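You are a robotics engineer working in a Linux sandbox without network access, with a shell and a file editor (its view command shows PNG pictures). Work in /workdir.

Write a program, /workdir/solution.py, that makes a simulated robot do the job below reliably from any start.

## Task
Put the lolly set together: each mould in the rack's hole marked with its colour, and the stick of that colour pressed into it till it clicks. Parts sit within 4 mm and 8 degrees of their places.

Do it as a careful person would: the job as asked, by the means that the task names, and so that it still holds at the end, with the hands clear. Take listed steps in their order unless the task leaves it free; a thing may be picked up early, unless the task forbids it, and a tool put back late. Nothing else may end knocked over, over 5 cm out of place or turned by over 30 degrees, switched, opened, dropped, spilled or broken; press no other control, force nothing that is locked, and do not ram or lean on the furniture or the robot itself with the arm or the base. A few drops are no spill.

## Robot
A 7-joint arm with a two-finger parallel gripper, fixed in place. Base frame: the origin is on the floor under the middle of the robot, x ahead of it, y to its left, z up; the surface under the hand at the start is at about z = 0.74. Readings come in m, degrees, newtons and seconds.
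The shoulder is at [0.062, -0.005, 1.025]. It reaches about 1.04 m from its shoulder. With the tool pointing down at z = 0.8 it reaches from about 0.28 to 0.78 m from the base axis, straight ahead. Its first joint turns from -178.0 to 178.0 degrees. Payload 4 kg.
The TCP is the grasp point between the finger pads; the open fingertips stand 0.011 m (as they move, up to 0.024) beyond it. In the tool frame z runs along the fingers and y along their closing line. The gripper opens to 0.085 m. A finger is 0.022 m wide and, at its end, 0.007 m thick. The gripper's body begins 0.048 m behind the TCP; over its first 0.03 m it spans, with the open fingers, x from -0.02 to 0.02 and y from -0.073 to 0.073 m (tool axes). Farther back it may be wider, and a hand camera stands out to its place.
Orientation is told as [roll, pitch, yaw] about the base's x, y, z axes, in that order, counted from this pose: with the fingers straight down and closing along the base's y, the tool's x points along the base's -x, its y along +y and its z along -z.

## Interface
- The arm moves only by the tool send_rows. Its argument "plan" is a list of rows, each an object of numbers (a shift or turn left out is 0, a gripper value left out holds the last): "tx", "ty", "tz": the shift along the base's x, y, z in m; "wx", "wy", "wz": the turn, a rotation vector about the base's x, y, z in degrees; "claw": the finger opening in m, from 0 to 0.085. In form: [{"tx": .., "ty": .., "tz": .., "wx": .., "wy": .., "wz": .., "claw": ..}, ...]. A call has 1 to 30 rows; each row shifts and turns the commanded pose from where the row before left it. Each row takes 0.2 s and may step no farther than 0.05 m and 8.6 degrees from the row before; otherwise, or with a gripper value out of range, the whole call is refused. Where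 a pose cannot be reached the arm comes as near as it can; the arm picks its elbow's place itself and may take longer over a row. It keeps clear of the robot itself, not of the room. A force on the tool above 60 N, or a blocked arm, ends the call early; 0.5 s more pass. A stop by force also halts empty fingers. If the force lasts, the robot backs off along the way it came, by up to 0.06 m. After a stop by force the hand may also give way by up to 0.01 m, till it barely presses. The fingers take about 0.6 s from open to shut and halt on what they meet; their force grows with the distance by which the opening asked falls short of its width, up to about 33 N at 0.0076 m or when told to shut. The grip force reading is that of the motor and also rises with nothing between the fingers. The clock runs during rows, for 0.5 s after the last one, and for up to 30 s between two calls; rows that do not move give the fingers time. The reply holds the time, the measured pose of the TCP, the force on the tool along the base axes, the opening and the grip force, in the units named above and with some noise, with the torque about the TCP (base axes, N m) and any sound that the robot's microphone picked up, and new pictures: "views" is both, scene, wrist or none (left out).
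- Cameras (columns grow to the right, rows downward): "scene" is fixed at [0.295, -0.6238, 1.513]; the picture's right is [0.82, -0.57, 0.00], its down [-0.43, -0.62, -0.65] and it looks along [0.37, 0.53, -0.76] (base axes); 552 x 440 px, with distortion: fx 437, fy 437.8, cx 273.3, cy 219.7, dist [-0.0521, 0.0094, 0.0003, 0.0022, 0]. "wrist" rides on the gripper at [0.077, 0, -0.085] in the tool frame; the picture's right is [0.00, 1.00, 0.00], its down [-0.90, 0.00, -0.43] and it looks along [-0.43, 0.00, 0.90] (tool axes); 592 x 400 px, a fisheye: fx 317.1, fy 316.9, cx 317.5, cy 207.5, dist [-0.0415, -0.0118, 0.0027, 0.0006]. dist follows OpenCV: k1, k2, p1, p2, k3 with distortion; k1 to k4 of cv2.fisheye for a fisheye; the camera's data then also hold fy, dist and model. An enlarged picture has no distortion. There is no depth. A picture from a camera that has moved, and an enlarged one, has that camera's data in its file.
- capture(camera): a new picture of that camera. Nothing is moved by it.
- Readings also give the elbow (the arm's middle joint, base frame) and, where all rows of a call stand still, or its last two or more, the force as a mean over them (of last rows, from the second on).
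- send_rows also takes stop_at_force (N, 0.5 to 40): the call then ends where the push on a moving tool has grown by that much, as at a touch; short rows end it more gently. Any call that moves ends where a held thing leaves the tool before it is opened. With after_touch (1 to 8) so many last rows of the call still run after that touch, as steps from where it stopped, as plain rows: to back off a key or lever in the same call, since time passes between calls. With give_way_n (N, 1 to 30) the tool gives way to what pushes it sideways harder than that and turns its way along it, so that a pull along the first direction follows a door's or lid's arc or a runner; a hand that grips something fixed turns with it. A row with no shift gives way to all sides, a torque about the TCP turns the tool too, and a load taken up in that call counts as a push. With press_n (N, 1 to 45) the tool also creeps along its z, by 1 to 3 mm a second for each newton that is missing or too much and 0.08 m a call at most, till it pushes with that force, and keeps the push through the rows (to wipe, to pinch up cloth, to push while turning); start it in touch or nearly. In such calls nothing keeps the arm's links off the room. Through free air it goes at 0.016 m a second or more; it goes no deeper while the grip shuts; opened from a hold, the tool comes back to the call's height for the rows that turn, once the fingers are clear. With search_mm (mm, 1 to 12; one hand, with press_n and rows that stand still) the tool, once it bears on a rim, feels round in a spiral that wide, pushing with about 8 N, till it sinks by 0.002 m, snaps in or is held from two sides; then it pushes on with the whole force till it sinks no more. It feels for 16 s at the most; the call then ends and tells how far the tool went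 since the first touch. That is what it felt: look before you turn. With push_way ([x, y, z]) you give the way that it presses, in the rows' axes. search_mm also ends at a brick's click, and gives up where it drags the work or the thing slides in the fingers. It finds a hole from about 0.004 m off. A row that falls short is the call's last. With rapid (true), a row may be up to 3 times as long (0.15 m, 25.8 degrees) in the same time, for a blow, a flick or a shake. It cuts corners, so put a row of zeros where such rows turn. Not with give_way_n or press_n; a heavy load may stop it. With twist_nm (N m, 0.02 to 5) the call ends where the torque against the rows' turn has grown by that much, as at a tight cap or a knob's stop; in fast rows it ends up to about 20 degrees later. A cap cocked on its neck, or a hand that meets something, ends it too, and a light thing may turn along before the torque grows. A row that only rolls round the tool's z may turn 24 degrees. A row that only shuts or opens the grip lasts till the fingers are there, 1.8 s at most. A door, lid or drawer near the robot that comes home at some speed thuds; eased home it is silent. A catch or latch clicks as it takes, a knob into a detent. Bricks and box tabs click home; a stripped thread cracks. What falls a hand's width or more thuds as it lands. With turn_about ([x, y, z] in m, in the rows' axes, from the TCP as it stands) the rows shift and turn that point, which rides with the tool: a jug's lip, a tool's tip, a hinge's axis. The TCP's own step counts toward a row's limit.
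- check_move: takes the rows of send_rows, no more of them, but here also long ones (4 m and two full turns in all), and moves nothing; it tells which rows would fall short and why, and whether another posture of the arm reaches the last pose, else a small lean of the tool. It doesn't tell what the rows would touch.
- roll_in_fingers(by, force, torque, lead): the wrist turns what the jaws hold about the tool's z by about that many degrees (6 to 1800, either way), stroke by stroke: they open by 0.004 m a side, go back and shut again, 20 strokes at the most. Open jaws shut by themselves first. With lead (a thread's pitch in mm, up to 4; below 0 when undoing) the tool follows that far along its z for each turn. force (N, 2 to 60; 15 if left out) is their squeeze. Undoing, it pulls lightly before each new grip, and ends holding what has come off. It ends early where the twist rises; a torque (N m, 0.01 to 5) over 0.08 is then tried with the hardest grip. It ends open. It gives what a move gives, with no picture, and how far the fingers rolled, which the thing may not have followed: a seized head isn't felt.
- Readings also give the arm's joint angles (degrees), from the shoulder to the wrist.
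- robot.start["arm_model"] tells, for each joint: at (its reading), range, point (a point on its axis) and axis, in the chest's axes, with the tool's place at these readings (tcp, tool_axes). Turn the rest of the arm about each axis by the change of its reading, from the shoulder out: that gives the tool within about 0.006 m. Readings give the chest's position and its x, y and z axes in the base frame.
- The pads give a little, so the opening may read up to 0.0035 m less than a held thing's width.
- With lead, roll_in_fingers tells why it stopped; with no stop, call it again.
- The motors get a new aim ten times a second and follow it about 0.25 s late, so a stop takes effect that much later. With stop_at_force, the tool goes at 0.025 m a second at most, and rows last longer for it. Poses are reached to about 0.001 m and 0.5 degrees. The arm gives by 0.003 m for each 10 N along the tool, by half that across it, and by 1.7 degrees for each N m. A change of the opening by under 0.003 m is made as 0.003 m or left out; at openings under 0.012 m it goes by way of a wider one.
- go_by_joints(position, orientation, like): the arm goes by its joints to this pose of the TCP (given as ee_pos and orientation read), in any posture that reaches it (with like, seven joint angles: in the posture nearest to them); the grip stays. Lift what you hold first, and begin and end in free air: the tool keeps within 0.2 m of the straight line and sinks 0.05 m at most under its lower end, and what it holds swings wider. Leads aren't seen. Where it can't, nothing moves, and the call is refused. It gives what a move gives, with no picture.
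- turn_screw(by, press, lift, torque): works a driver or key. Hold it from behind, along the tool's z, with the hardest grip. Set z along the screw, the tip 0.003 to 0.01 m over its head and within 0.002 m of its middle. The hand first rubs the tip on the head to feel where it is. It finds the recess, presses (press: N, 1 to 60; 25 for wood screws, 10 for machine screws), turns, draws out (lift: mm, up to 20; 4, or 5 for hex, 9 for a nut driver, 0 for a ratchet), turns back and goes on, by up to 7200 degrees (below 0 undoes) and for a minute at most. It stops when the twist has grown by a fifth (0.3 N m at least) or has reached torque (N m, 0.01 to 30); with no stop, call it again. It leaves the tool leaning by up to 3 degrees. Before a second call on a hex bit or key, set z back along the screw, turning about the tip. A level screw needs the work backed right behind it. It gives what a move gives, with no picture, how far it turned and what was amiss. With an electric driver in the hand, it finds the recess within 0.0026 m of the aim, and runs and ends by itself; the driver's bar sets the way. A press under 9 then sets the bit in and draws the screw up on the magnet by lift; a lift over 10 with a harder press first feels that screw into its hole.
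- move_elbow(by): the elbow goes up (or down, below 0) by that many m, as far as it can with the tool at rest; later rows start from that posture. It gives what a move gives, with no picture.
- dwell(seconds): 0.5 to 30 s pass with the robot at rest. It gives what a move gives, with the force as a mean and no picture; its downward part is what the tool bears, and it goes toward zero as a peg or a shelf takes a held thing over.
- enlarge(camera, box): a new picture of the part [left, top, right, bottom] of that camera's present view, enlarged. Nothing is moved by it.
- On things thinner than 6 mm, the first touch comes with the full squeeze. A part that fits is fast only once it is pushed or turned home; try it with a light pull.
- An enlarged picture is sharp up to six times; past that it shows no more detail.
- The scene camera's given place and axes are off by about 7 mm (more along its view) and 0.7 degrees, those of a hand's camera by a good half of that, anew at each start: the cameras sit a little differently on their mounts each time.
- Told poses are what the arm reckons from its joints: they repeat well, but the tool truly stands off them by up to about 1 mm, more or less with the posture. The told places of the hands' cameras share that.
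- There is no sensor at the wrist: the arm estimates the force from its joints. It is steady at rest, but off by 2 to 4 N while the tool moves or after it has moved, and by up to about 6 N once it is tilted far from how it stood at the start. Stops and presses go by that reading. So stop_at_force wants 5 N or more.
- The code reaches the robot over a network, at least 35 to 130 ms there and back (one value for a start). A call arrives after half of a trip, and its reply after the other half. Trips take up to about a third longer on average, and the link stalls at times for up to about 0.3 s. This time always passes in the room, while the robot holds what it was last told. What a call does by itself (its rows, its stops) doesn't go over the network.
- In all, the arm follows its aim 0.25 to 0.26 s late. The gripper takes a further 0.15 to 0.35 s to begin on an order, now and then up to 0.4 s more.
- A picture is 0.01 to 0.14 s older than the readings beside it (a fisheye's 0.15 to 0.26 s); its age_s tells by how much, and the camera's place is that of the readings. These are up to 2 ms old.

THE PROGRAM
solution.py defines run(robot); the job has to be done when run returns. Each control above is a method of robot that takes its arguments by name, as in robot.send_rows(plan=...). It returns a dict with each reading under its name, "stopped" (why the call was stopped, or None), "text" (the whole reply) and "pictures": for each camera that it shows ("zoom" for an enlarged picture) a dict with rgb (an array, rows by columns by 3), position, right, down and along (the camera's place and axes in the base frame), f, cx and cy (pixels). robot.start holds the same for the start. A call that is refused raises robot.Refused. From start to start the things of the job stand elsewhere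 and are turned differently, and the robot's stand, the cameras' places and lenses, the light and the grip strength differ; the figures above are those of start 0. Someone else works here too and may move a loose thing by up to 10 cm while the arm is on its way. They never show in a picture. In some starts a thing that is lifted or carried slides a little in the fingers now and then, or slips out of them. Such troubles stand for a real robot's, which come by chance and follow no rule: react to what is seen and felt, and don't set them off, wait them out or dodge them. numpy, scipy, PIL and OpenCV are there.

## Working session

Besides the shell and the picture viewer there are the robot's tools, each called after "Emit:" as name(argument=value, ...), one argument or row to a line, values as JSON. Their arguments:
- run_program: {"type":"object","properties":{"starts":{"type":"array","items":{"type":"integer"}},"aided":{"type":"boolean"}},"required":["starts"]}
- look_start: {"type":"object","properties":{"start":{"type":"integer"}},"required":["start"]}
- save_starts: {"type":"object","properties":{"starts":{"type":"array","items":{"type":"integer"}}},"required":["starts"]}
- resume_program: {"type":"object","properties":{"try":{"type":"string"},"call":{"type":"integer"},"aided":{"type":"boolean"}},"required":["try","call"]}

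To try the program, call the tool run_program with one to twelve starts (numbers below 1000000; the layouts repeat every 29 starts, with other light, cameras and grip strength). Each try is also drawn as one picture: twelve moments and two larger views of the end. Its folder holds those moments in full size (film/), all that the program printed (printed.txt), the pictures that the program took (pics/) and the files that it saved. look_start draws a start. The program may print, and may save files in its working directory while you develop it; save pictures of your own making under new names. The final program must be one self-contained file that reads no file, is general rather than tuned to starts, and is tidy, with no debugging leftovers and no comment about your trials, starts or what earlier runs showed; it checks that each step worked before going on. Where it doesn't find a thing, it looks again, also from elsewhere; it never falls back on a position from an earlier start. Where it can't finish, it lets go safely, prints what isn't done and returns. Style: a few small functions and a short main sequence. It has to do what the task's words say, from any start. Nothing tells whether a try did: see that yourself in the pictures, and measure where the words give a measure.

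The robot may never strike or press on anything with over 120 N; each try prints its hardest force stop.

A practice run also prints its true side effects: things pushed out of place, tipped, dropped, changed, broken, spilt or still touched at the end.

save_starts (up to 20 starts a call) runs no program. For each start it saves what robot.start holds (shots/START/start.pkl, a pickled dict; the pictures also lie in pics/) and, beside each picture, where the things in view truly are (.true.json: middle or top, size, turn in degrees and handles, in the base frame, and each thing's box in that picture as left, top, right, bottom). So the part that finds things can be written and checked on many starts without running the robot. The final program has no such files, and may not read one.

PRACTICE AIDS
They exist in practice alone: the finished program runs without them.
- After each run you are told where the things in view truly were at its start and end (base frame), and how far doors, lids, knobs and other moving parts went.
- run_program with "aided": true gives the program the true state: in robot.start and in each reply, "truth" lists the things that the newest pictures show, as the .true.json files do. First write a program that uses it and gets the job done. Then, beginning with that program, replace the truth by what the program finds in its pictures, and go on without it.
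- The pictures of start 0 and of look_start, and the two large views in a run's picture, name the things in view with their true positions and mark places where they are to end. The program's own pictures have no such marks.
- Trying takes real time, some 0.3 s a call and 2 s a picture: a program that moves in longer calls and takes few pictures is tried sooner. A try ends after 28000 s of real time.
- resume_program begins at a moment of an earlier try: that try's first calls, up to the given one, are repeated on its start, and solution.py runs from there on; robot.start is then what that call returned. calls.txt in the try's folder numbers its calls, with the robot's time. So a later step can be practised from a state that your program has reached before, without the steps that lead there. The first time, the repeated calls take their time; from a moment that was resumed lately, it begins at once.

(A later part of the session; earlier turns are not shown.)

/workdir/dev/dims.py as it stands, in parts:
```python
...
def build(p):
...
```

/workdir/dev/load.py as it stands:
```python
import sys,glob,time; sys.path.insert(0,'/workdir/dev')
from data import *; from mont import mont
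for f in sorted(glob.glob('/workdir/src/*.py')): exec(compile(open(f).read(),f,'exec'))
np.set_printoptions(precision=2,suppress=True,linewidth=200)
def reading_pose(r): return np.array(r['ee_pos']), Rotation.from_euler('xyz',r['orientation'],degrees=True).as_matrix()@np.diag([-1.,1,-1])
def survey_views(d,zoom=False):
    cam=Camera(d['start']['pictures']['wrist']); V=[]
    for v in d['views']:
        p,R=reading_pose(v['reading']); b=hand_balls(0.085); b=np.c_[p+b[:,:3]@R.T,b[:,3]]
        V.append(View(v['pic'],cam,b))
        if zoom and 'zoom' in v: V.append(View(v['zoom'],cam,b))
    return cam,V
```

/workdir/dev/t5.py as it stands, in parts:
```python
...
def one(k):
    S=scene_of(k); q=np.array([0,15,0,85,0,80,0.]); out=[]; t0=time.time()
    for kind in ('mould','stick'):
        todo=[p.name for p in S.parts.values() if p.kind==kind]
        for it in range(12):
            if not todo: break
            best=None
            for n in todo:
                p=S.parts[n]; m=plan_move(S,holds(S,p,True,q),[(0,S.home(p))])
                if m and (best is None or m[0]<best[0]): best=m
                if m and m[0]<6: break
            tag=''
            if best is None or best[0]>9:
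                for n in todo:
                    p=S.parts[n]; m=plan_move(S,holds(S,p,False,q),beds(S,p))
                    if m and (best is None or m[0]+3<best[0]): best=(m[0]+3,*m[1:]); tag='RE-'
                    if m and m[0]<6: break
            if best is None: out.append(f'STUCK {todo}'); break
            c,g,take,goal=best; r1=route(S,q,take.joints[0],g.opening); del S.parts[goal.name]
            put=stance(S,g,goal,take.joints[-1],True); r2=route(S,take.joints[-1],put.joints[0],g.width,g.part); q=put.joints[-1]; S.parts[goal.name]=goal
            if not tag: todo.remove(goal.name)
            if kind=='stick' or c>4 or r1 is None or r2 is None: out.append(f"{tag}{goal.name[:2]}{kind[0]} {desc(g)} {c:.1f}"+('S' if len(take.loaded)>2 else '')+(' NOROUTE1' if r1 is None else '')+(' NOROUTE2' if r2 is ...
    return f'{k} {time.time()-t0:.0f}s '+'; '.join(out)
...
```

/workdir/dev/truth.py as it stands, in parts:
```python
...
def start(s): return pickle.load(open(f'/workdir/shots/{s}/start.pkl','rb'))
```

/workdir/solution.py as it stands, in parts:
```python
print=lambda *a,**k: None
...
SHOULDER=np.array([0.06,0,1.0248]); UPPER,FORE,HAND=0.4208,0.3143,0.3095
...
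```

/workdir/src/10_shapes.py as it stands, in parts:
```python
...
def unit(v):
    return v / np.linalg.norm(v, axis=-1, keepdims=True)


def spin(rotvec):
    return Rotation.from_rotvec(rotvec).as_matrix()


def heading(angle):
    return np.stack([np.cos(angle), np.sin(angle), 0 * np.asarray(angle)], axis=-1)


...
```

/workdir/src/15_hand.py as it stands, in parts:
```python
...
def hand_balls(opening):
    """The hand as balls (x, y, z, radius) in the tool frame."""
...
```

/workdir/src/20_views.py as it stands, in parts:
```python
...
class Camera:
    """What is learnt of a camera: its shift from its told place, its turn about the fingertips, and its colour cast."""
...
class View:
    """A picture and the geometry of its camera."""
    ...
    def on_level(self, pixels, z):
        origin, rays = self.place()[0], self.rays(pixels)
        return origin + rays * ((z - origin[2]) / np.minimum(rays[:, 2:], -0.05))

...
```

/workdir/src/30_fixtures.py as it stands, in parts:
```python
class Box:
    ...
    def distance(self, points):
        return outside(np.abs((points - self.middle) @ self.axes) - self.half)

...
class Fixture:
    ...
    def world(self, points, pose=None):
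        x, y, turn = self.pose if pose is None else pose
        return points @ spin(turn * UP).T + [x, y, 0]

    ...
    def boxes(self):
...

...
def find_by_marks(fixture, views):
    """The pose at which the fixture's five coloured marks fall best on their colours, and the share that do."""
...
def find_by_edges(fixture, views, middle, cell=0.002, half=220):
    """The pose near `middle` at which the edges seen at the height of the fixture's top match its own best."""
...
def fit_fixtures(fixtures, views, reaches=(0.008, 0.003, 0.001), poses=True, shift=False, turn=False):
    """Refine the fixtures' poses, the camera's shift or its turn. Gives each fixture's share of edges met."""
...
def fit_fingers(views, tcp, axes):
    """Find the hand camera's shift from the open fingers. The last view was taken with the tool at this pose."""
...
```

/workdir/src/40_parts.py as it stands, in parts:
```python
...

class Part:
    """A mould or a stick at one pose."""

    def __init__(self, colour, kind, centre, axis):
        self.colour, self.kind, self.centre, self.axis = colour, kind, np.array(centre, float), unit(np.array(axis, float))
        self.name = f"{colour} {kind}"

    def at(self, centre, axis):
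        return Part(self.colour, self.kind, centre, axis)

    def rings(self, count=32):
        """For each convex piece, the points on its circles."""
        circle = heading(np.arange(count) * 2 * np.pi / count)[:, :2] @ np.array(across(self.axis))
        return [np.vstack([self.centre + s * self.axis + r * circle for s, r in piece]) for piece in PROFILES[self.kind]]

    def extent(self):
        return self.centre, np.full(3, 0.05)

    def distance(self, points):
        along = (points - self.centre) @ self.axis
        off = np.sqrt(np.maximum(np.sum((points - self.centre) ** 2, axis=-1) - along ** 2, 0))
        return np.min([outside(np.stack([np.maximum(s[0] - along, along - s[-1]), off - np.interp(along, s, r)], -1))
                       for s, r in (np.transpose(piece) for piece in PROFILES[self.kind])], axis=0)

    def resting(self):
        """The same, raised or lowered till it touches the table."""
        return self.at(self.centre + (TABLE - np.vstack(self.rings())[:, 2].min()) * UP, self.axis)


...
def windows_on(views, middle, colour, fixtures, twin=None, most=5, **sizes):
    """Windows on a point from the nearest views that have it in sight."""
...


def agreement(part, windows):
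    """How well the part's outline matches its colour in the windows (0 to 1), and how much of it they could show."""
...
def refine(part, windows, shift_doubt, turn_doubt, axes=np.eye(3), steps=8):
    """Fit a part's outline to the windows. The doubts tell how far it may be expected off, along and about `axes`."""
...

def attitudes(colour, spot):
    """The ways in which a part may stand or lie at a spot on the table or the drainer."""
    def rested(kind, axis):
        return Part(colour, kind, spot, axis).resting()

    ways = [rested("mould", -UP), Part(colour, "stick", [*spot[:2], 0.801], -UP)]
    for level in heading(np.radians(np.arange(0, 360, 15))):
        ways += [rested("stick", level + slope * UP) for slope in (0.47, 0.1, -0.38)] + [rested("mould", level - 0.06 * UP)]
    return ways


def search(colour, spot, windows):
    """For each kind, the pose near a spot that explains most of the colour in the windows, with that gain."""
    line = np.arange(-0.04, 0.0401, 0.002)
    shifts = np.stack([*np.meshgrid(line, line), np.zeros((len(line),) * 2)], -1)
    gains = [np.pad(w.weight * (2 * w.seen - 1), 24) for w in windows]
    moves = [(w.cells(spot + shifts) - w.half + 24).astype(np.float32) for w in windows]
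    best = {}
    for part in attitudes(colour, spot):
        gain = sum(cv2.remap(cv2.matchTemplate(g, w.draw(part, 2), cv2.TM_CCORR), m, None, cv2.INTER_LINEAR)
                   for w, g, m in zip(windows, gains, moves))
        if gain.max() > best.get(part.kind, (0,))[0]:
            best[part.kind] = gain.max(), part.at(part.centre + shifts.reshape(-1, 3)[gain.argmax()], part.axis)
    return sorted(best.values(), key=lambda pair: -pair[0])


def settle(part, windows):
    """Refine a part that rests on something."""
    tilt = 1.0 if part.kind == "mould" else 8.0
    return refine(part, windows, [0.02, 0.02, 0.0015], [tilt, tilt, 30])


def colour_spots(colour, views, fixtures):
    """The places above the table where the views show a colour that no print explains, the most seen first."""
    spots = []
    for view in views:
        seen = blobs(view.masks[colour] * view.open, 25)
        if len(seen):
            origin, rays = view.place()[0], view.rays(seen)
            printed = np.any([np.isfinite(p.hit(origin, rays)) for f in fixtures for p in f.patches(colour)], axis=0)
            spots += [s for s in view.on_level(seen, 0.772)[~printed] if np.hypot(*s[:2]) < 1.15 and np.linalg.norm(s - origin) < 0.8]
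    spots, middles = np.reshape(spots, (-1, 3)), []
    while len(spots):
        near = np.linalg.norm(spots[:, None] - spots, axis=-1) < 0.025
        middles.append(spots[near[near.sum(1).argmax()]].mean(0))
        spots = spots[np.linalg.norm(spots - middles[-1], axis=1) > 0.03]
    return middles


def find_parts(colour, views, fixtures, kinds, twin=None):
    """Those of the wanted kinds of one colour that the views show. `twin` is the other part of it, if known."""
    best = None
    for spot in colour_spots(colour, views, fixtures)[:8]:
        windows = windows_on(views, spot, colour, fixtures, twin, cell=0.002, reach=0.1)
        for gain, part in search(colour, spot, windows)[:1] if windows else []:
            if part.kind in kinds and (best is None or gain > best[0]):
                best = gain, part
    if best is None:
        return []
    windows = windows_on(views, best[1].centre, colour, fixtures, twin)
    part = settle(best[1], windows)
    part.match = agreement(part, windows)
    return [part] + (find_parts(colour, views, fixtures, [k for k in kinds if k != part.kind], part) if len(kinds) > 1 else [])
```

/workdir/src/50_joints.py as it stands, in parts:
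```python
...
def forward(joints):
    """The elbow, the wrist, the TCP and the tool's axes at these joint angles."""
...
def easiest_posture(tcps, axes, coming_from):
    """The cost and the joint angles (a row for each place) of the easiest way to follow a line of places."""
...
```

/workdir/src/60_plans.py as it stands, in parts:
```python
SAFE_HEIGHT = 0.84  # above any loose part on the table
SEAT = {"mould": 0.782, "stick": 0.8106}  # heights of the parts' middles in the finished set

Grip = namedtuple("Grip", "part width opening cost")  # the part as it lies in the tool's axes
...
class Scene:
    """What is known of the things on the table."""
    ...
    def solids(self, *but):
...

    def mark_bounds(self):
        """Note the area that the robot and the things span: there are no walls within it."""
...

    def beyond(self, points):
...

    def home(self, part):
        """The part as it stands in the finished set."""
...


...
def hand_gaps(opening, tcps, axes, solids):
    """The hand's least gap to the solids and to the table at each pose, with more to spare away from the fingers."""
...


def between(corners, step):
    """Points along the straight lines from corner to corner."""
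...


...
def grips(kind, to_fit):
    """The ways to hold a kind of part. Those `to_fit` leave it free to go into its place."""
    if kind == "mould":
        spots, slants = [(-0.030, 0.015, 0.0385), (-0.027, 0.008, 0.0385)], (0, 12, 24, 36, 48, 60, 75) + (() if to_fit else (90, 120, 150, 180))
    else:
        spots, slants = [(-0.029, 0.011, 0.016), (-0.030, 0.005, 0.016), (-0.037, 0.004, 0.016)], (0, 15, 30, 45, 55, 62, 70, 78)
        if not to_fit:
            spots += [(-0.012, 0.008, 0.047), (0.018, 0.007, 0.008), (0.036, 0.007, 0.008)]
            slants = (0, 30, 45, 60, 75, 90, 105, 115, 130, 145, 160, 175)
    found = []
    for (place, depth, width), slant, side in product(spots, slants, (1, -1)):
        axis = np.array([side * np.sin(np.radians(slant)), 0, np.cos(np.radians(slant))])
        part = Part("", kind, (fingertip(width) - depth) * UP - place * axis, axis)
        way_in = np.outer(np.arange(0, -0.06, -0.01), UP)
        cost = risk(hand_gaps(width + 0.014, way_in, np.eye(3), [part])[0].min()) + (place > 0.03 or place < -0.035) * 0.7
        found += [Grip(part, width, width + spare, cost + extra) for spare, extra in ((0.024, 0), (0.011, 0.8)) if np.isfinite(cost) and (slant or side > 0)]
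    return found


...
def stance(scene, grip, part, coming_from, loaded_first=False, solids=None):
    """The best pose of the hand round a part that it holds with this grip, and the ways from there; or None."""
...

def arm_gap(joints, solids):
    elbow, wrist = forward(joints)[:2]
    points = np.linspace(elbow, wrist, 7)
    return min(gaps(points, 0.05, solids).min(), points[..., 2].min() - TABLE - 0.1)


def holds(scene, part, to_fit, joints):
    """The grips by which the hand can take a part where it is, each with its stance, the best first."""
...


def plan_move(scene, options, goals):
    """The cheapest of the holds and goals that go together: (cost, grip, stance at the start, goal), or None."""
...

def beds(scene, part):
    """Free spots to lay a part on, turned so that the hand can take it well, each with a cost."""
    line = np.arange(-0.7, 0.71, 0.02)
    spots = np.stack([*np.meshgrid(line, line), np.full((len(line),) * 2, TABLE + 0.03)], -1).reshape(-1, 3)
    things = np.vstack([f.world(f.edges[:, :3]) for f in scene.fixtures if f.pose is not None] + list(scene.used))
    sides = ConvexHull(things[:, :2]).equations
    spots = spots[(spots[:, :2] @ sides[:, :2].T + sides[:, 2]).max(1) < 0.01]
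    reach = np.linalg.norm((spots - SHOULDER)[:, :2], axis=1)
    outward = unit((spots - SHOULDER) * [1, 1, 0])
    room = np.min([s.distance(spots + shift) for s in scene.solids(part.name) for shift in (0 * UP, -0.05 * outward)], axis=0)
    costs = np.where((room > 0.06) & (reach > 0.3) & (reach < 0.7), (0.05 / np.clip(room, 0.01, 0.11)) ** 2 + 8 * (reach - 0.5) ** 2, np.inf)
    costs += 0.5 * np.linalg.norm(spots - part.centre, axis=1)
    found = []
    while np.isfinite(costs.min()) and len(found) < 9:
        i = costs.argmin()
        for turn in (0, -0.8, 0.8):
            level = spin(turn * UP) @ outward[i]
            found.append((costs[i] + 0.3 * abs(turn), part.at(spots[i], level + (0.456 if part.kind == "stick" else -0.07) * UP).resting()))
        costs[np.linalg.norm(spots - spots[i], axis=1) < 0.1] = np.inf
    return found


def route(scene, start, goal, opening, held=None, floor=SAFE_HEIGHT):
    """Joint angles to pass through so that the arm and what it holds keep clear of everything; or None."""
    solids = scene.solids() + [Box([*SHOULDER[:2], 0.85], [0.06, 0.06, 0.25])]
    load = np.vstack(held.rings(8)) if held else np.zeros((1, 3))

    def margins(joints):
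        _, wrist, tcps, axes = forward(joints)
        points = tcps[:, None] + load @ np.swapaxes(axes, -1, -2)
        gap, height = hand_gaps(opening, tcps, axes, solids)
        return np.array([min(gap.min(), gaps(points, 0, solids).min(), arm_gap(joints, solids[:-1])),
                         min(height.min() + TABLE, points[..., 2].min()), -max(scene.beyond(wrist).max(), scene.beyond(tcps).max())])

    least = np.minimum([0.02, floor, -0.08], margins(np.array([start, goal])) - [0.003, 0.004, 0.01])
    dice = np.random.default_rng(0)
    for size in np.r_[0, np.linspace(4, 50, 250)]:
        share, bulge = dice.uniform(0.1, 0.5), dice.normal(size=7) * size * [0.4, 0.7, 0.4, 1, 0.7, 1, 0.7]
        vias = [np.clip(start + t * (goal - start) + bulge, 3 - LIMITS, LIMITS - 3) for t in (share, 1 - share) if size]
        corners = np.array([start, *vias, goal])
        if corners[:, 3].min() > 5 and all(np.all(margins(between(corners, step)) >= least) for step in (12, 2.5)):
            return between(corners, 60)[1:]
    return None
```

```bash
cd /workdir; python3 - <<'E'
s=open('src/60_plans.py').read()
s=s.replace("(-0.030, 0.005, 0.016), (-0.037, 0.004, 0.016)]","(-0.0295, 0.004, 0.016), (-0.037, 0.003, 0.016)]")
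a=s.index('def beds'); b=s.index('def route')
s=s[:a]+'''def beds(scene, part, joints):
    """Poses on free spots of the table from which the hand can take a part to its place, each with a cost."""
    line = np.arange(-0.7, 0.71, 0.02)
    spots = np.stack([*np.meshgrid(line, line), np.full((len(line),) * 2, TABLE + 0.03)], -1).reshape(-1, 3)
    things = np.vstack([f.world(f.edges[:, :3]) for f in scene.fixtures if f.pose is not None] + scene.used)
    sides = ConvexHull(things[:, :2]).equations
    spots = spots[(spots[:, :2] @ sides[:, :2].T + sides[:, 2]).max(1) < 0.02]
    reach = np.linalg.norm((spots - SHOULDER)[:, :2], axis=1)
    room = np.min([solid.distance(spots) for solid in scene.solids(part.name)], axis=0)
    costs = (0.06 / np.clip(room, 0.01, 0.1)) ** 2 + 8 * (reach - 0.45) ** 2 + 0.5 * np.linalg.norm(spots - part.centre, axis=1)
    costs[(room < 0.06) | (reach < 0.28)] = np.inf
    slanted = [g for g in grips(part.kind, True) if 0.3 < g.part.axis[2] < 0.6 and g.cost < 1.2]
    found = []
    for _ in range(8):
        i = costs.argmin()
        for turn in np.radians([-85, -55, 55, 85]) if np.isfinite(costs[i]) else []:
            level = spin(turn * UP) @ unit((spots[i] - SHOULDER) * [1, 1, 0])
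            bed = part.at(spots[i], level + (0.456 if part.kind == "stick" else -0.07) * UP).resting()
            takes = [s.cost for g in slanted if (s := stance(scene, g, bed, joints))]
            found += [(costs[i] + min(takes), bed)] if takes else []
        costs[np.linalg.norm(spots - spots[i], axis=1) < 0.08] = np.inf
    return sorted(found, key=lambda pair: pair[0])[:8]


'''+s[b:]
open('src/60_plans.py','w').write(s)
s=open('dev/t5.py').read()
s=s.replace("beds(S,p)","beds(S,p,q)").replace("best[0]>9","best[0]>9").replace("m[0]+3","m[0]+2").replace("if m and m[0]<6: break\n            if best is None: out","if m and m[0]<8: break\n            if best is None: out")
open('dev/t5.py','w').write(s)
E
cat > src/70_arm.py <<'E'
CAMERA = np.array([0.077, 0.0, -0.085])  # in the tool's axes
OPEN = 0.085


class Setback(Exception):
    """A step did not go as planned."""


class Arm:
    """The robot's moves and pictures, and the part in its hand (in the tool's axes)."""

    def __init__(self, robot, scene):
        self.robot, self.scene, self.held, self.opening = robot, scene, None, OPEN
        self.camera = Camera(robot.start["pictures"]["wrist"])
        self.note(robot.start)

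    def note(self, reading):
        self.reading, self.tcp, self.joints = reading, np.array(reading["ee_pos"]), np.array(reading["joint angles"])
        self.axes = Rotation.from_euler("xyz", reading["orientation"], degrees=True).as_matrix() @ FINGERS_DOWN
        self.width = reading["gripper_width"]
        log("   >", reading["time_s"], self.tcp, reading["orientation"], "F", reading["wrist_force"], "w", self.width, reading["gripper_force"], self.joints.round(0), extra(reading))  #D
        return reading["stopped"]

    def send(self, rows, **options):
        log("  rows", len(rows), options)  #D
        return self.note(self.robot.send_rows(plan=rows, **options))

    def claw(self, opening):
        if opening != self.opening:
            self.opening = opening
            self.send([{"claw": opening}])

    def glide(self, corners, axes=None, step=0.02, **options):
        """Go in straight lines through these places. Gives why it stopped early, if it did."""
        shifts = np.diff(between(np.array([self.tcp, *corners]), step), axis=0)
        turn = Rotation.from_matrix((self.axes if axes is None else axes) @ self.axes.T).as_rotvec(degrees=True)
        split = int(np.linalg.norm(turn) / len(shifts) / 6) + 1
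        rows = [dict(zip(("tx", "ty", "tz", "wx", "wy", "wz"), map(float, np.r_[shift, turn / len(shifts)] / split)))
                for shift in shifts for _ in range(split)]
        for first in range(0, len(rows), 30):
            if stopped := self.send(rows[first:first + 30], **options):
                return stopped
        return None

    def travel(self, goal, floor=SAFE_HEIGHT):
        """Go by the joints to a posture, round everything in the way."""
        stops = route(self.scene, self.joints, goal, round(self.width, 3), self.held, floor)
        if stops is None:
            raise Setback("no free way for the arm")
        for joints in stops:
            _, _, tcp, axes = forward(joints)
            orientation = Rotation.from_matrix(axes @ FINGERS_DOWN).as_euler("xyz", degrees=True)
            log("  go", joints.round(0))  #D
            try:
                stopped = self.note(self.robot.go_by_joints(position=tcp.tolist(), orientation=orientation.tolist(), like=joints.tolist()))
            except self.robot.Refused as refusal:
                stopped = str(refusal)
            if stopped:
                raise Setback(f"the arm stopped on its way: {stopped}")

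    def view(self):
        """A picture from the hand at rest."""
        self.send([{"tz": 0.0}], views="wrist")
        balls = hand_balls(round(self.width, 3))
        view = View(self.reading["pictures"]["wrist"], self.camera, np.c_[self.tcp + balls[:, :3] @ self.axes.T, balls[:, 3]])
        keep(self, view)  #D
        return view

    def look(self, target, lean, distance, turn=0, floor=SAFE_HEIGHT):
        """A picture of a place, seen at about `lean` degrees from straight down and `turn` degrees from outward."""
        level = spin(np.radians(turn) * UP) @ unit((target - SHOULDER) * [1, 1, 0])
        for more, farther in product((0, 8, -8, 16, -16, 25, -25, 35), (0, 0.05, 0.12)):
            sight, ahead = (np.sin(a) * level - np.cos(a) * UP for a in np.radians([lean + more, lean + more + 12]))
            side = np.cross(UP, -level)
            axes = np.column_stack([np.cross(side, ahead), side, ahead])
            tcp = target - (distance + farther) * sight - axes @ CAMERA
            cost, joints = easiest_posture([tcp], axes, self.joints)
            gap, height = hand_gaps(OPEN, tcp, axes, self.scene.solids())
            if cost < 3 and gap > 0.025 and TABLE + height > floor + 0.01 and self.scene.beyond(tcp - HAND * ahead) < 0.08:
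                self.travel(joints[0], floor)
                return self.view()
        return None
E
cat > src/05_debug.py <<'E'
import time, pickle  #D
def log(*a):  #D
    with open("log.txt", "a") as f, np.printoptions(precision=4, suppress=True, linewidth=250): print(*a, file=f)  #D
def extra(r):  #D
    known = ("time_s", "ee_pos", "orientation", "wrist_force", "wrist_torque", "gripper_", "joint angles", "elbow", "chest", "truth")  #D
    return " | ".join(l[:300] for l in r["text"].split("\n") if l.strip() and not l.startswith(known)), r["stopped"] or "", {k: v for k, v in r.items() if not k.startswith(known) and k not in ("text", "stopped", "pictures", "arm_model")} or ""  #D
KEPT = [0]  #D
def keep(arm, view):  #D
    KEPT[0] += 1; log("  view", KEPT[0])  #D
    pickle.dump(dict(pic=view.picture, tcp=arm.tcp, axes=arm.axes, width=arm.width, mount=arm.camera.mount, cast=arm.camera.cast, poses=[f.pose for f in arm.scene.fixtures],  #D
                     parts=[(p.colour, p.kind, p.centre, p.axis) for p in arm.scene.parts.values()], held=arm.held and (arm.held.colour, arm.held.kind, arm.held.centre, arm.held.axis), truth=arm.reading.get("truth")), open(f"view{KEPT[0]:03}.pkl", "wb"))  #D
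E
cat > src/80_survey.py <<'E'
def table_bearing(picture):
    """The direction in which the coloured things lie, by the scene camera."""
    view = View(picture, Camera(picture))
    spots = view.on_level(np.argwhere(sum(view.masks.values()) > 0.5)[:, ::-1], 0.78) - SHOULDER
    spots = spots[np.abs(np.hypot(spots[:, 0], spots[:, 1]) - 0.6) < 0.3]
    return np.median(np.arctan2(spots[:, 1], spots[:, 0])) if len(spots) else 0.0


def on_table(bearing, reach):
    return (SHOULDER + reach * heading(bearing)) * [1, 1, 0] + 0.77 * UP


def survey(arm, scene):
    bearing = table_bearing(arm.robot.start["pictures"]["scene"])
    order = 1 if np.arctan2(*(arm.tcp - SHOULDER)[1::-1]) < bearing else -1
    views = [arm.look(on_table(bearing + order * np.radians(d), 0.62), 22, 0.48, floor=1.03) for d in (-33, 0, 33)]
    log("fingers", fit_fingers(views, arm.tcp, arm.axes), arm.camera.mount)  #D
    scene.rack.pose, share = find_by_marks(scene.rack, views)
    log("rack", share, fit_fixtures([scene.rack], views, turn=True), scene.rack.pose)  #D
    middle = scene.rack.world(scene.rack.holes[2])
    bearing, reach = np.arctan2(*(middle - SHOULDER)[1::-1]), np.linalg.norm((middle - SHOULDER)[:2])
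    views.append(arm.look(on_table(bearing, reach + 0.16), 33, 0.52, floor=1.03))
    scene.leaflet.pose, share = find_by_marks(scene.leaflet, views)
    log("leaflet", share, fit_fixtures([scene.leaflet], views), scene.leaflet.pose)  #D
    views += [arm.look(on_table(bearing + order * np.radians(d), reach - 0.02), -6, 0.36, floor=0.9) for d in (30, 0, -30)]
    scene.drainer.pose, share = find_by_edges(scene.drainer, views, on_table(bearing, reach - 0.1))
    log("drainer", share, fit_fixtures(scene.fixtures, views, turn=True), [f.pose for f in scene.fixtures], arm.camera.mount)  #D
    for colour in COLOURS:
        for part in find_parts(colour, views, scene.fixtures, ["mould", "stick"]):
            scene.parts[part.name] = part
            log(part.name, part.centre, part.axis, part.match)  #D
    scene.mark_bounds()
    return views
E
cat > dev/exp2.py <<'E'
def relook(arm,scene,part):
    v=arm.view(); W=windows_on([v],part.centre,part.colour,scene.fixtures); p=refine(part,W,[.004,.004,.001],[2,2,8]) if W else part
    log('relook',(p.centre-part.centre)*1e3,p.axis,agreement(p,W)); scene.parts[p.name]=p; return p
def pick(arm,scene,name):
    part=scene.parts[name]; m=plan_move(scene,holds(scene,part,True,arm.joints),[(0,scene.home(part))]); c,g,take,goal=m
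    log('PICK',name,c,g.part.axis,g.opening)
    arm.claw(g.opening); arm.travel(take.joints[0]); part=relook(arm,scene,part); take=stance(scene,g,part,arm.joints)
    arm.glide(take.empty[:0:-1],take.axes); part=relook(arm,scene,part); take=stance(scene,g,part,arm.joints)
    arm.glide([take.tcp],take.axes,0.005,stop_at_force=10); arm.claw(0.0)
    arm.held=part.at(g.part.centre,g.part.axis); del scene.parts[name]
    arm.glide(take.loaded[1:],take.axes); return g,goal
def inhand(arm,scene,v):
    h=arm.held; p=h.at(arm.tcp+arm.axes@h.centre,arm.axes@h.axis); W=windows_on([v],p.centre,p.colour,scene.fixtures)
    q=refine(p,W,[.005,.0007,.005],[2,12,2],arm.axes); arm.held=h.at((q.centre-arm.tcp)@arm.axes,q.axis@arm.axes)
    log('inhand',h.centre*1e3,arm.held.centre*1e3,h.axis,arm.held.axis,agreement(q,W))
def run(robot):
    scene=Scene(); arm=Arm(robot,scene); survey(arm,scene)
    for name in ('pink mould','pink stick','orange mould','orange stick'):
        g,goal=pick(arm,scene,name); inhand(arm,scene,arm.view())
        put=stance(scene,g._replace(part=arm.held),goal,arm.joints,True); arm.travel(put.joints[0]); v=arm.view(); inhand(arm,scene,v)
        log('rack',fit_fixtures([scene.rack],[v],(0.004,0.001)),scene.rack.pose); goal=scene.home(goal)
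        put=stance(scene,g._replace(part=arm.held),goal,arm.joints,True); log('goal tcp',put.tcp)
        arm.glide([put.loaded[-1]],put.axes)
        if 'mould' in name:
            arm.glide([put.tcp+0.05*UP],put.axes); arm.glide([put.tcp-0.01*UP],put.axes,0.003,stop_at_force=8)
        else:
            arm.glide([put.tcp+0.015*UP],put.axes); arm.glide([put.tcp-0.004*UP],put.axes,0.001,stop_at_force=7); inhand(arm,scene,arm.view())
            arm.send([{'tz':0.}]*10,press_n=30,push_way=[0,0,-1],search_mm=4); inhand(arm,scene,arm.view())
        arm.claw(g.opening); arm.held=None; scene.parts[name]=goal
        arm.glide(put.empty[1:],put.axes); relook(arm,scene,goal)
    log(arm.reading['text'][:1500])
E
cat > dev/build.sh <<'E'
#!/bin/bash
# usage: build.sh [main.py]  (debug build)
cd /workdir; (for f in src/[0-8]*.py ${1:-src/9*.py}; do cat $f; echo; echo; done) > solution.py; python3 -m py_compile solution.py
E
chmod +x dev/build.sh; dev/build.sh dev/exp2.py; OMP_NUM_THREADS=1 python3 dev/t5.py 0 2 8 18
```

```text
0 41s RE-yes b-90w8 4.9; yes b-78w16 3.6; RE-grs b130w8 4.8; grs b-70w16 3.7; RE-ors b105w8 4.9; ors b55w16 3.7; RE-pis b130w8 5.6S; pis b-70w16 3.8; RE-pus b-130w8 4.9; pus b-70w16 3.7
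2 43s RE-yes b-115w8 5.1; yes b-78w16 3.6; RE-grs b-105w8 4.7; grs b-70w16 3.9; RE-ors b-130w8 5.2; ors b-70w16 3.7; RE-pis b115w8 5.1; pis b-70w16 3.6; RE-pus b-130w8 5.6S; pus b-70w16 3.7
8 33s pis b0w16 1.0; RE-yes b115w8 4.8; yes b-70w16 3.8; RE-grs b-130w8 4.9; grs b-70w16 3.7; RE-ors b130w8 5.1; ors b-70w16 3.9; RE-pus b-130w8 5.2; pus b-70w16 3.6
18 25s grs b-78w16 3.9; ors b-78w16 7.8S; RE-yes b-115w47 7.5S; yes b-78w16 3.4; RE-pis b-115w8 4.8; pis b-78w16 3.4; RE-pus b-130w47 5.1; pus b78w16 4.0
```

Emit:
run_program(
  starts=[0],
  aided=true,
)

```text
start 0: the program crashed; ended at 81 s after 33 calls; force stops 0; side effects: none; picture: runs/012_start0/film.png
truly, at the start (base frame, m): lolly rack middle [0.63, -0.12, 0.762], turned -92.0 degrees; yellow lolly mould middle [0.414, -0.32, 0.779], turned -123.0 degrees; green lolly mould middle [0.731, 0.094, 0.779], turned -59.0 degrees; orange lolly mould middle [0.509, -0.423, 0.779], turned 30.0 degrees; pink lolly mould middle [0.529, 0.152, 0.779], turned -110.0 degrees; purple lolly mould middle [0.712, 0.234, 0.779], turned 4.0 degrees; yellow lolly stick middle [0.615, -0.341, 0.765], turned 99.0 degrees; green lolly stick middle [0.567, 0.254, 0.767], turned -39.0 degrees; orange lolly stick middle [0.73, -0.378, 0.767], turned -30.0 degrees; pink lolly stick middle [0.417, -0.17, 0.767], turned 155.0 degrees; purple lolly stick middle [0.43, -0.091, 0.767], turned 145.0 degrees
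truly, at the end (base frame, m): lolly rack middle [0.63, -0.12, 0.762], turned -92.0 degrees; yellow lolly mould middle [0.414, -0.32, 0.779], turned -123.0 degrees; green lolly mould middle [0.731, 0.094, 0.779], turned -59.0 degrees; orange lolly mould middle [0.509, -0.423, 0.779], turned 30.0 degrees; pink lolly mould middle [0.631, -0.186, 0.785], turned -176.0 degrees; purple lolly mould middle [0.712, 0.234, 0.779], turned 4.0 degrees; yellow lolly stick middle [0.615, -0.341, 0.765], turned 100.0 degrees; green lolly stick middle [0.567, 0.254, 0.767], turned -39.0 degrees; orange lolly stick middle [0.73, -0.378, 0.767], turned -30.0 degrees; pink lolly stick middle [0.417, -0.17, 0.767], turned 155.0 degrees; purple lolly stick middle [0.43, -0.091, 0.767], turned 145.0 degrees; stick drainer middle [0.534, -0.135, 0.772], turned -90.0 degrees; leaflet middle [0.901, -0.12, 0.873], turned -83.0 degrees
Traceback (most recent call last):
  File "solution.py", line 977, in run
    g,goal=pick(arm,scene,name); inhand(arm,scene,arm.view())
           ~~~~^^^^^^^^^^^^^^^^
  File "solution.py", line 963, in pick
    part=scene.parts[name]; m=plan_move(scene,holds(scene,part,True,arm.joints),[(0,scene.home(part))]); c,g,take,goal=m
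                                                                                                         ^^^^^^^^^^^^^
TypeError: cannot unpack non-iterable NoneType object
```

```bash
cd /workdir; cut -c1-330 runs/012_start0/log.txt | grep -v '^  go\|^  view' | tail -62 | sed 's/  */ /g'
```

```text
 > 20.4 [ 0.5202 -0.097 1.0915] [-0.2, 45.0, 167.8] F [-1.7, 0.6, 2.5] w 0.0851 0.1 [-13. -4. -0. 120. -1. 20. 1.] ("mean force: [-1.63, 0.62, 2.51] | joints allow a turn about the tool's z of: [240.0, -240.0]", '', {'mean force': [-1.63, 0.62, 2.51], "joints allow a turn about the tool's z of": [240.0, -240.0]})
leaflet 0.96146125 [0.5819] [ 0.9044 -0.1207 4.8328]
 > 24.3 [ 0.4601 -0.359 1.0352] [0.0, 6.2, 138.2] F [0.9, 0.3, 0.4] w 0.0851 0.0 [-42. 28. 0. 72. -0. 74. 0.] ('', '', '')
 rows 1 {'views': 'wrist'}
 > 25.1 [ 0.4603 -0.3587 1.0353] [0.0, 6.2, 138.3] F [1.0, 0.3, 0.5] w 0.0851 0.1 [-42. 28. 0. 72. -0. 74. 0.] ("mean force: [0.99, 0.27, 0.44] | joints allow a turn about the tool's z of: [210.0, -210.0]", '', {'mean force': [0.99, 0.27, 0.44], "joints allow a turn about the tool's z of": [210.0, -210.0]})
 > 27.6 [ 0.5857 -0.1104 1.0356] [0.1, 6.2, 168.2] F [-1.2, -0.1, 0.4] w 0.0851 0.1 [-12. 28. -0. 72. 0. 74. 0.] ('', '', '')
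 rows 1 {'views': 'wrist'}
 > 28.4 [ 0.5856 -0.1108 1.0355] [0.0, 6.1, 168.1] F [-1.2, -0.1, 0.4] w 0.0851 0.0 [-12. 28. -0. 72. 0. 74. 0.] ("mean force: [-1.2, -0.11, 0.37] | joints allow a turn about the tool's z of: [210.0, -210.0]", '', {'mean force': [-1.2, -0.11, 0.37], "joints allow a turn about the tool's z of": [210.0, -210.0]})
 > 30.5 [0.5708 0.1668 1.0352] [0.1, 6.1, -162.0] F [0.5, 0.3, -0.2] w 0.0851 0.0 [18. 28. -1. 72. 0. 74. -0.] ('', '', '')
 rows 1 {'views': 'wrist'}
 > 31.4 [0.5707 0.1667 1.0353] [0.1, 6.1, -162.0] F [0.5, 0.3, 0.2] w 0.0851 0.1 [18. 28. -1. 72. 0. 74. -0.] ("mean force: [0.45, 0.26, 0.27] | joints allow a turn about the tool's z of: [210.0, -210.0]", '', {'mean force': [0.45, 0.26, 0.27], "joints allow a turn about the tool's z of": [210.0, -210.0]})
drainer 0.6193640232086182 [0.642 0.8045 0.5363] [array([ 0.6337, -0.1214, 4.6763]), array([ 0.534, -0.136, 1.569]), array([ 0.9034, -0.1212, 4.8313])] [-0.0005 0.0019 -0.0053 -0.0097 -0.0004 -0.0018]
yellow mould [ 0.4139 -0.3203 0.7787] [-0.0053 0.0017 -1. ] (np.float32(0.9478213), np.float32(2.6868663))
yellow stick [ 0.6148 -0.3418 0.7652] [ 0.154 -0.9811 0.1172] (np.float32(0.85407734), np.float32(4.6126266))
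green mould [0.7311 0.0926 0.7797] [ 0.0004 0.0068 -1. ] (np.float32(0.9424321), np.float32(4.90871))
green stick [0.5679 0.2535 0.7673] [-0.793 -0.4192 0.442 ] (np.float32(0.908868), np.float32(3.731478))
orange mould [ 0.5091 -0.4236 0.7784] [ 0. 0.0015 -1. ] (np.float32(0.93115175), np.float32(5.0))
orange stick [ 0.7298 -0.3788 0.7674] [-0.0816 0.8834 0.4615] (np.float32(0.9437066), np.float32(5.0))
pink mould [0.53 0.151 0.7788] [-0.003 0.0052 -1. ] (np.float32(0.9339852), np.float32(3.0))
pink stick [ 0.4135 -0.1702 0.7674] [-0.2342 -0.8742 0.4254] (0.0, 0.0)
purple mould [0.7123 0.2326 0.7795] [-0.0041 0.0067 -1. ] (np.float32(0.9339693), np.float32(4.947668))
purple stick [ 0.4303 -0.0921 0.7674] [-0.169 -0.8804 0.4431] (np.float32(0.9663898), np.float32(0.45761418))
PICK pink mould 0.8507257819524104 [0. 0. 1.] 0.0625
 rows 1 {}
 > 55.4 [0.5707 0.1667 1.0352] [0.1, 6.1, -162.0] F [0.5, 0.3, 0.3] w 0.0624 0.1 [18. 28. -1. 72. 0. 74. -0.] ("mean force: [0.47, 0.29, 0.33] | joints allow a turn about the tool's z of: [210.0, -210.0]", '', {'mean force': [0.47, 0.29, 0.33], "joints allow a turn about the tool's z of": [210.0, -210.0]})
 > 57.2 [0.5302 0.1506 0.8762] [-0.3, 0.0, -149.4] F [0.8, 0.0, 1.5] w 0.0619 0.2 [17. 35. -1. 91. 0. 54. 13.] ('', '', '')
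 rows 1 {'views': 'wrist'}
 > 58.0 [0.5303 0.1507 0.8762] [-0.3, 0.0, -149.5] F [0.7, 0.0, 1.4] w 0.0619 0.1 [17. 35. -1. 91. 0. 54. 13.] ("mean force: [0.76, -0.04, 1.38] | joints allow a turn about the tool's z of: [240.0, -210.0]", '', {'mean force': [0.76, -0.04, 1.38], "joints allow a turn about the tool's z of": [240.0, -210.0]})
relook [-0.6221 0.019 0.1365] [-0.0054 0.0087 -0.9999] (np.float32(0.9720411), np.float32(1.0))
 rows 4 {}
 > 59.7 [0.5299 0.1501 0.8573] [-0.8, -0.2, -148.5] F [0.6, -1.7, 2.4] w 0.0619 0.1 [16. 36. -2. 92. 0. 52. 14.] ("joints allow a turn about the tool's z of: [240.0, -210.0]", '', {"joints allow a turn about the tool's z of": [240.0, -210.0]})
 rows 1 {'views': 'wrist'}
 > 60.5 [0.5295 0.1503 0.857 ] [-0.8, -0.2, -148.4] F [1.6, -2.1, 2.1] w 0.0619 0.1 [16. 36. -2. 92. 0. 52. 14.] ("mean force: [1.51, -2.1, 2.09] | joints allow a turn about the tool's z of: [240.0, -210.0]", '', {'mean force': [1.51, -2.1, 2.09], "joints allow a turn about the tool's z of": [240.0, -210.0]})
relook [ 0.5021 -0.2507 0.2435] [-0.006 0.0069 -1. ] (np.float32(0.96899045), np.float32(0.99834913))
 rows 9 {'stop_at_force': 10}
 > 63.2 [0.5305 0.1496 0.8173] [-0.4, -0.3, -153.8] F [-0.2, -2.2, 2.3] w 0.0619 0.1 [17. 40. 0. 94. -1. 46. 9.] ("joints allow a turn about the tool's z of: [230.0, -220.0]", '', {"joints allow a turn about the tool's z of": [230.0, -220.0]})
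 rows 1 {}
 > 65.1 [0.5301 0.1501 0.8174] [-0.2, -0.1, -153.9] F [0.6, 0.6, 0.1] w 0.0375 33.0 [18. 40. 0. 95. -0. 46. 9.] ("mean force: [0.11, -0.37, 1.15] | joints allow a turn about the tool's z of: [230.0, -220.0]", '', {'mean force': [0.11, -0.37, 1.15], "joints allow a turn about the tool's z of": [230.0, -220.0]})
 rows 5 {}
 > 66.7 [0.5305 0.1509 0.9169] [-0.6, -0.2, -153.9] F [0.7, -1.5, 0.2] w 0.0375 32.6 [17. 32. -0. 88. -1. 61. 9.] ("joints allow a turn about the tool's z of: [230.0, -220.0]", '', {"joints allow a turn about the tool's z of": [230.0, -220.0]})
 rows 1 {'views': 'wrist'}
 > 67.6 [0.5306 0.1509 0.9167] [-0.6, -0.1, -153.9] F [0.6, -1.6, 0.5] w 0.0375 33.1 [17. 32. -0. 88. -1. 60. 9.] ("mean force: [0.67, -1.54, 0.47] | joints allow a turn about the tool's z of: [230.0, -220.0]", '', {'mean force': [0.67, -1.54, 0.47], "joints allow a turn about the tool's z of": [230.0, -220.0]})
inhand [ 0. 0. 37.7537] [ 1.0343 0.4386 36.9257] [0. 0. 1.] [-0.0074 0.0106 0.9999] (np.float32(0.9466731), np.float32(0.46679446))
 > 70.2 [ 0.6303 -0.1872 0.9153] [-0.8, 0.2, 140.0] F [0.3, -0.2, 0.8] w 0.0375 33.0 [-18. 45. 1. 63. -1. 72. -21.] ('', '', '')
 rows 1 {'views': 'wrist'}
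 > 71.0 [ 0.6304 -0.1867 0.9163] [-0.8, 0.2, 140.1] F [-0.5, -0.9, 1.0] w 0.0375 32.6 [-18. 45. 1. 63. -1. 72. -21.] ("mean force: [-0.38, -0.71, 0.95] | joints allow a turn about the tool's z of: [180.0, -220.0]", '', {'mean force': [-0.38, -0.71, 0.95], "joints allow a turn about the tool's z of": [180.0, -220.0]})
inhand [ 1.0343 0.4386 36.9257] [ 1.9749 0.4444 37.1178] [-0.0074 0.0106 0.9999] [-0.0175 0.0084 0.9998] (np.float32(0.9829247), np.float32(0.33255696))
rack [0.8082] [ 0.6332 -0.121 4.6755]
goal tcp [ 0.6288 -0.1851 0.8191]
 rows 1 {}
 > 72.0 [ 0.6287 -0.185 0.9162] [-0.4, 1.3, 139.6] F [1.4, -2.7, 1.0] w 0.0375 33.3 [-18. 44. 1. 65. -1. 70. -22.] ("joints allow a turn about the tool's z of: [180.0, -220.0]", '', {"joints allow a turn about the tool's z of": [180.0, -220.0]})
 rows 3 {}
 > 73.2 [ 0.6284 -0.1852 0.869 ] [-0.3, 1.1, 139.1] F [0.4, 2.0, 0.2] w 0.0375 33.1 [-17. 47. 1. 68. -1. 64. -22.] ("joints allow a turn about the tool's z of: [180.0, -230.0]", '', {"joints allow a turn about the tool's z of": [180.0, -230.0]})
 rows 20 {'stop_at_force': 8}
 > 77.4 [ 0.6292 -0.1856 0.8232] [-0.3, 1.1, 139.6] F [0.1, -1.4, 2.5] w 0.0375 32.7 [-17. 50. 1. 71. -1. 58. -22.] ("joints allow a turn about the tool's z of: [180.0, -230.0] | stopped in row 18: the force on the tool changed by as much as was asked; the commanded pose now lies on the row's line, as far along as the t
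 rows 1 {}
 > 78.6 [ 0.6284 -0.1848 0.8232] [-0.3, 1.1, 139.6] F [-0.4, -1.8, 2.9] w 0.0627 0.0 [-17. 50. 1. 71. -1. 58. -22.] ("mean force: [0.0, -1.63, 2.62] | joints allow a turn about the tool's z of: [180.0, -230.0]", '', {'mean force': [0.0, -1.63, 2.62], "joints allow a turn about the tool's z of": [180.0, -230.0]})
 rows 5 {}
 > 80.2 [ 0.628 -0.1849 0.8791] [-0.7, 0.9, 139.6] F [1.1, -0.5, 1.8] w 0.0627 0.0 [-18. 46. 1. 68. -1. 65. -21.] ("joints allow a turn about the tool's z of: [180.0, -230.0]", '', {"joints allow a turn about the tool's z of": [180.0, -230.0]})
 rows 1 {'views': 'wrist'}
 > 81.0 [ 0.628 -0.1849 0.8788] [-0.7, 0.9, 139.6] F [1.2, -0.5, 1.8] w 0.0627 0.1 [-18. 46. 1. 68. -1. 65. -21.] ("mean force: [1.12, -0.55, 1.84] | joints allow a turn about the tool's z of: [180.0, -230.0]", '', {'mean force': [1.12, -0.55, 1.84], "joints allow a turn about the tool's z of": [180.0, -230.0]})
relook [-0.7334 0.645 0.1354] [ 0.0061 -0.0025 -1. ] (np.float32(0.973304), np.float32(0.62128776))
```

```bash
cd /workdir
python3 - <<'E'
s=open('src/05_debug.py').read()
a=s.index('def extra'); b=s.index('KEPT = ')
s=s[:a]+'''def extra(r):  #D
    known = ("time_s", "ee_pos", "orientation", "wrist_force", "wrist_torque", "gripper_", "joint", "elbow", "chest", "truth", "mean force", "mean torque", "picture")  #D
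    return " | ".join(l[:400] for l in r["text"].split("\\n") if l.strip() and not l.startswith(known))  #D
'''+s[b:]
s=s.replace("print(*a, file=f)","print(*[np.round(np.array(x, float), 2) if isinstance(x, tuple) else x for x in a], file=f)")
open('src/05_debug.py','w').write(s)
s=open('src/60_plans.py').read()
s=s.replace('SEAT = {"mould": 0.782, "stick": 0.8106}  # heights of the parts\' middles in the finished set\n','')
s=s.replace('''def arm_gap(''','''def follow(old, part, to):
    """A stance, carried along with its part to a pose nearby."""
    turn = spin(np.cross(part.axis, to.axis))
    tcp = to.centre + turn @ (old.tcp - part.centre)
    return old._replace(tcp=tcp, axes=turn @ old.axes, empty=old.empty - old.tcp + tcp, loaded=old.loaded - old.tcp + tcp)


def arm_gap(''')
open('src/60_plans.py','w').write(s)
s=open('src/40_parts.py').read()
s=s.replace('''

class Part:''','''
SEAT = {"mould": 0.785, "stick": 0.8136}  # heights of the parts' middles in the finished set
SLOPE = {"mould": -0.071, "stick": 0.466}  # of the axis of a part that lies on the table


class Part:''')
s=s.replace('''    def resting(self):''','''    def moved(self, shift, turn):
        return self.at(shift + turn @ self.centre, turn @ self.axis)

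    def near(self, other, distance, degrees):
        return np.linalg.norm(self.centre - other.centre) < distance and self.axis @ other.axis > np.cos(np.radians(degrees))

    def resting(self):''')
a=s.index('def attitudes'); b=s.index('def search')
s=s[:a]+'''def attitudes(colour, spot, fixtures):
    """The ways in which a part may stand or lie near a spot: on the table, or on or in what stands there."""
    def rested(kind, axis):
        return Part(colour, kind, spot, axis).resting()

    ways = [rested("mould", -UP)]
    for level in heading(np.radians(np.arange(0, 360, 15))):
        ways += [rested("stick", level + slope * UP) for slope in (SLOPE["stick"], 0.1, -0.38)] + [rested("mould", level + SLOPE["mould"] * UP)]
    tops = [f.holes[0, 2] for f in fixtures if f.holes is not None and f.pose is not None and f.boxes()[0].distance(spot) < 0.05]
    if tops:
        ways += [way.at(way.centre + (top - TABLE) * UP, way.axis) for top in tops for way in ways]
        ways += [Part(colour, kind, [*spot[:2], z], -UP) for kind, z in (*SEAT.items(), ("stick", 0.801), ("stick", 0.82))]
    return ways


'''+s[b:]
s=s.replace("def search(colour, spot, windows):","def search(ways, spot, windows):").replace("for part in attitudes(colour, spot):","for part in ways:").replace("search(colour, spot, windows)[:1]","search(attitudes(colour, spot, fixtures), spot, windows)[:1]")
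a=s.index('def settle'); b=s.index('def colour_spots')
s=s[:a]+'''def settle(part, windows):
    """Refine a part that is at rest. One that is close to resting freely on the table is taken to do so."""
    tilt = 1.5 if part.kind == "mould" else 6.0
    part = refine(part, windows, [0.02, 0.02, 0.0015], [tilt, tilt, 30])
    for axis in (-UP, unit(part.axis * [1, 1, 0] + 1e-9) + SLOPE[part.kind] * UP):
        if part.near(free := part.at(part.centre, axis).resting(), 0.0025, 4):
            return free
    return part


'''+s[b:]
open('src/40_parts.py','w').write(s)
s=open('src/60_plans.py').read()
s=s.replace('(0.456 if part.kind == "stick" else -0.07)','SLOPE[part.kind]')
open('src/60_plans.py','w').write(s)
s=open('src/80_survey.py').read()
s=s.replace("np.radians(d), 0.62), 22, 0.48","np.radians(d), 0.52), 12, 0.46")
open('src/80_survey.py','w').write(s)
E
cat > dev/exp2.py <<'E'
def sight(arm, scene, part):
    view = arm.view()
    twin = scene.parts.get(f"{part.colour} {'stick' if part.kind == 'mould' else 'mould'}")
    windows = windows_on([view], part.centre, part.colour, scene.fixtures, twin)
    seen = settle(part, windows) if windows else part
    log('sight',part.name,(seen.centre-part.centre)*1e3,seen.axis,agreement(seen,windows)); scene.parts[part.name]=seen
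    return seen
def take(arm,scene,grip,hold,part):
    arm.claw(grip.opening); arm.travel(hold.joints[0])
    seen=sight(arm,scene,part); hold=follow(hold,part,seen); arm.glide(hold.empty[-2:0:-1],hold.axes)
    part=sight(arm,scene,seen); hold=follow(hold,seen,part)
    arm.glide([hold.tcp],hold.axes,0.005,stop_at_force=10); arm.claw(0.0)
    arm.held=part.at(grip.part.centre,grip.part.axis); del scene.parts[part.name]
    arm.glide(hold.loaded[1:],hold.axes)
def inhand(arm,scene,v):
    h=arm.held; p=h.moved(arm.tcp,arm.axes); twin = scene.parts.get(f"{h.colour} {'stick' if h.kind == 'mould' else 'mould'}"); W=windows_on([v],p.centre,p.colour,scene.fixtures,twin)
    q=refine(p,W,[.005,.0007,.005],[2,12,2],arm.axes); arm.held=q.moved(-arm.tcp@arm.axes,arm.axes.T)
    log('inhand',h.centre*1e3,arm.held.centre*1e3,h.axis,arm.held.axis,agreement(q,W),'world',q.centre,q.axis); return q
def move(arm,scene,name,fit):
    part=scene.parts[name]; m=plan_move(scene,holds(scene,part,fit,arm.joints),[(0,scene.home(part))] if fit else beds(scene,part,arm.joints))
    if not m: return False
    c,g,hold,goal=m; log('PICK',name,fit,c,g.part.axis,g.width,g.opening)
    take(arm,scene,g,hold,part)
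    put=stance(scene,g,goal,arm.joints,True); arm.travel(put.joints[0]); v=arm.view(); inhand(arm,scene,v)
    if fit: log('rack',fit_fixtures([scene.rack],[v],(0.004,0.001)),scene.rack.pose); goal=scene.home(goal)
    put=stance(scene,g._replace(part=arm.held),goal,arm.joints,True); log('goal tcp',put.tcp,goal.centre)
    arm.glide([put.loaded[-1]],put.axes)
    if not fit:
        arm.glide([put.tcp+0.02*UP],put.axes); arm.glide([put.tcp+0.0005*UP],put.axes,0.003,stop_at_force=8)
    elif 'mould' in name:
        arm.glide([put.tcp+0.05*UP],put.axes); arm.glide([put.tcp-0.003*UP],put.axes,0.003,stop_at_force=8)
    else:
        arm.glide([put.tcp+0.015*UP],put.axes); inhand(arm,scene,arm.view()); arm.glide([put.tcp-0.004*UP],put.axes,0.001,stop_at_force=7); inhand(arm,scene,arm.view())
        arm.send([{'tz':0.}]*10,press_n=30,push_way=[0,0,-1],search_mm=4); inhand(arm,scene,arm.view())
    arm.claw(g.opening); arm.held=None; scene.parts[name]=goal
    arm.glide(put.empty[1:],put.axes); sight(arm,scene,goal); return True
def run(robot):
    scene=Scene(); arm=Arm(robot,scene); survey(arm,scene)
    for name in ('pink mould','pink stick','orange mould','orange stick'):
        if not move(arm,scene,name,True): move(arm,scene,name,False); move(arm,scene,name,True)
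E
dev/build.sh dev/exp2.py
```

```text
(no output)
```

Emit:
run_program(
  starts=[0],
  aided=true,
)

```text
start 0: the program ran to its end; ended at 230 s after 109 calls; force stops 0; side effects: none; picture: runs/013_start0/film.png
truly, at the start (base frame, m): lolly rack middle [0.63, -0.12, 0.762], turned -92.0 degrees; yellow lolly mould middle [0.414, -0.32, 0.779], turned -123.0 degrees; green lolly mould middle [0.731, 0.094, 0.779], turned -59.0 degrees; orange lolly mould middle [0.509, -0.423, 0.779], turned 30.0 degrees; pink lolly mould middle [0.529, 0.152, 0.779], turned -110.0 degrees; purple lolly mould middle [0.712, 0.234, 0.779], turned 4.0 degrees; yellow lolly stick middle [0.615, -0.341, 0.765], turned 99.0 degrees; green lolly stick middle [0.567, 0.254, 0.767], turned -39.0 degrees; orange lolly stick middle [0.73, -0.378, 0.767], turned -30.0 degrees; pink lolly stick middle [0.417, -0.17, 0.767], turned 155.0 degrees; purple lolly stick middle [0.43, -0.091, 0.767], turned 145.0 degrees
truly, at the end (base frame, m): lolly rack middle [0.63, -0.12, 0.762], turned -92.0 degrees; yellow lolly mould middle [0.414, -0.32, 0.779], turned -123.0 degrees; green lolly mould middle [0.731, 0.094, 0.779], turned -59.0 degrees; orange lolly mould middle [0.634, -0.121, 0.785], turned 26.0 degrees; pink lolly mould middle [0.632, -0.187, 0.785], turned -114.0 degrees; purple lolly mould middle [0.712, 0.234, 0.779], turned 4.0 degrees; yellow lolly stick middle [0.615, -0.341, 0.765], turned 103.0 degrees; green lolly stick middle [0.567, 0.254, 0.767], turned -39.0 degrees; orange lolly stick middle [0.634, -0.121, 0.815], turned 81.0 degrees; pink lolly stick middle [0.513, 0.131, 0.767], turned -146.0 degrees; purple lolly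 stick middle [0.43, -0.091, 0.767], turned 145.0 degrees; stick drainer middle [0.534, -0.135, 0.772], turned -90.0 degrees; leaflet middle [0.901, -0.12, 0.873], turned -83.0 degrees; ice cube tray middle [0.899, 0.285, 0.756], turned -6.0 degrees
```

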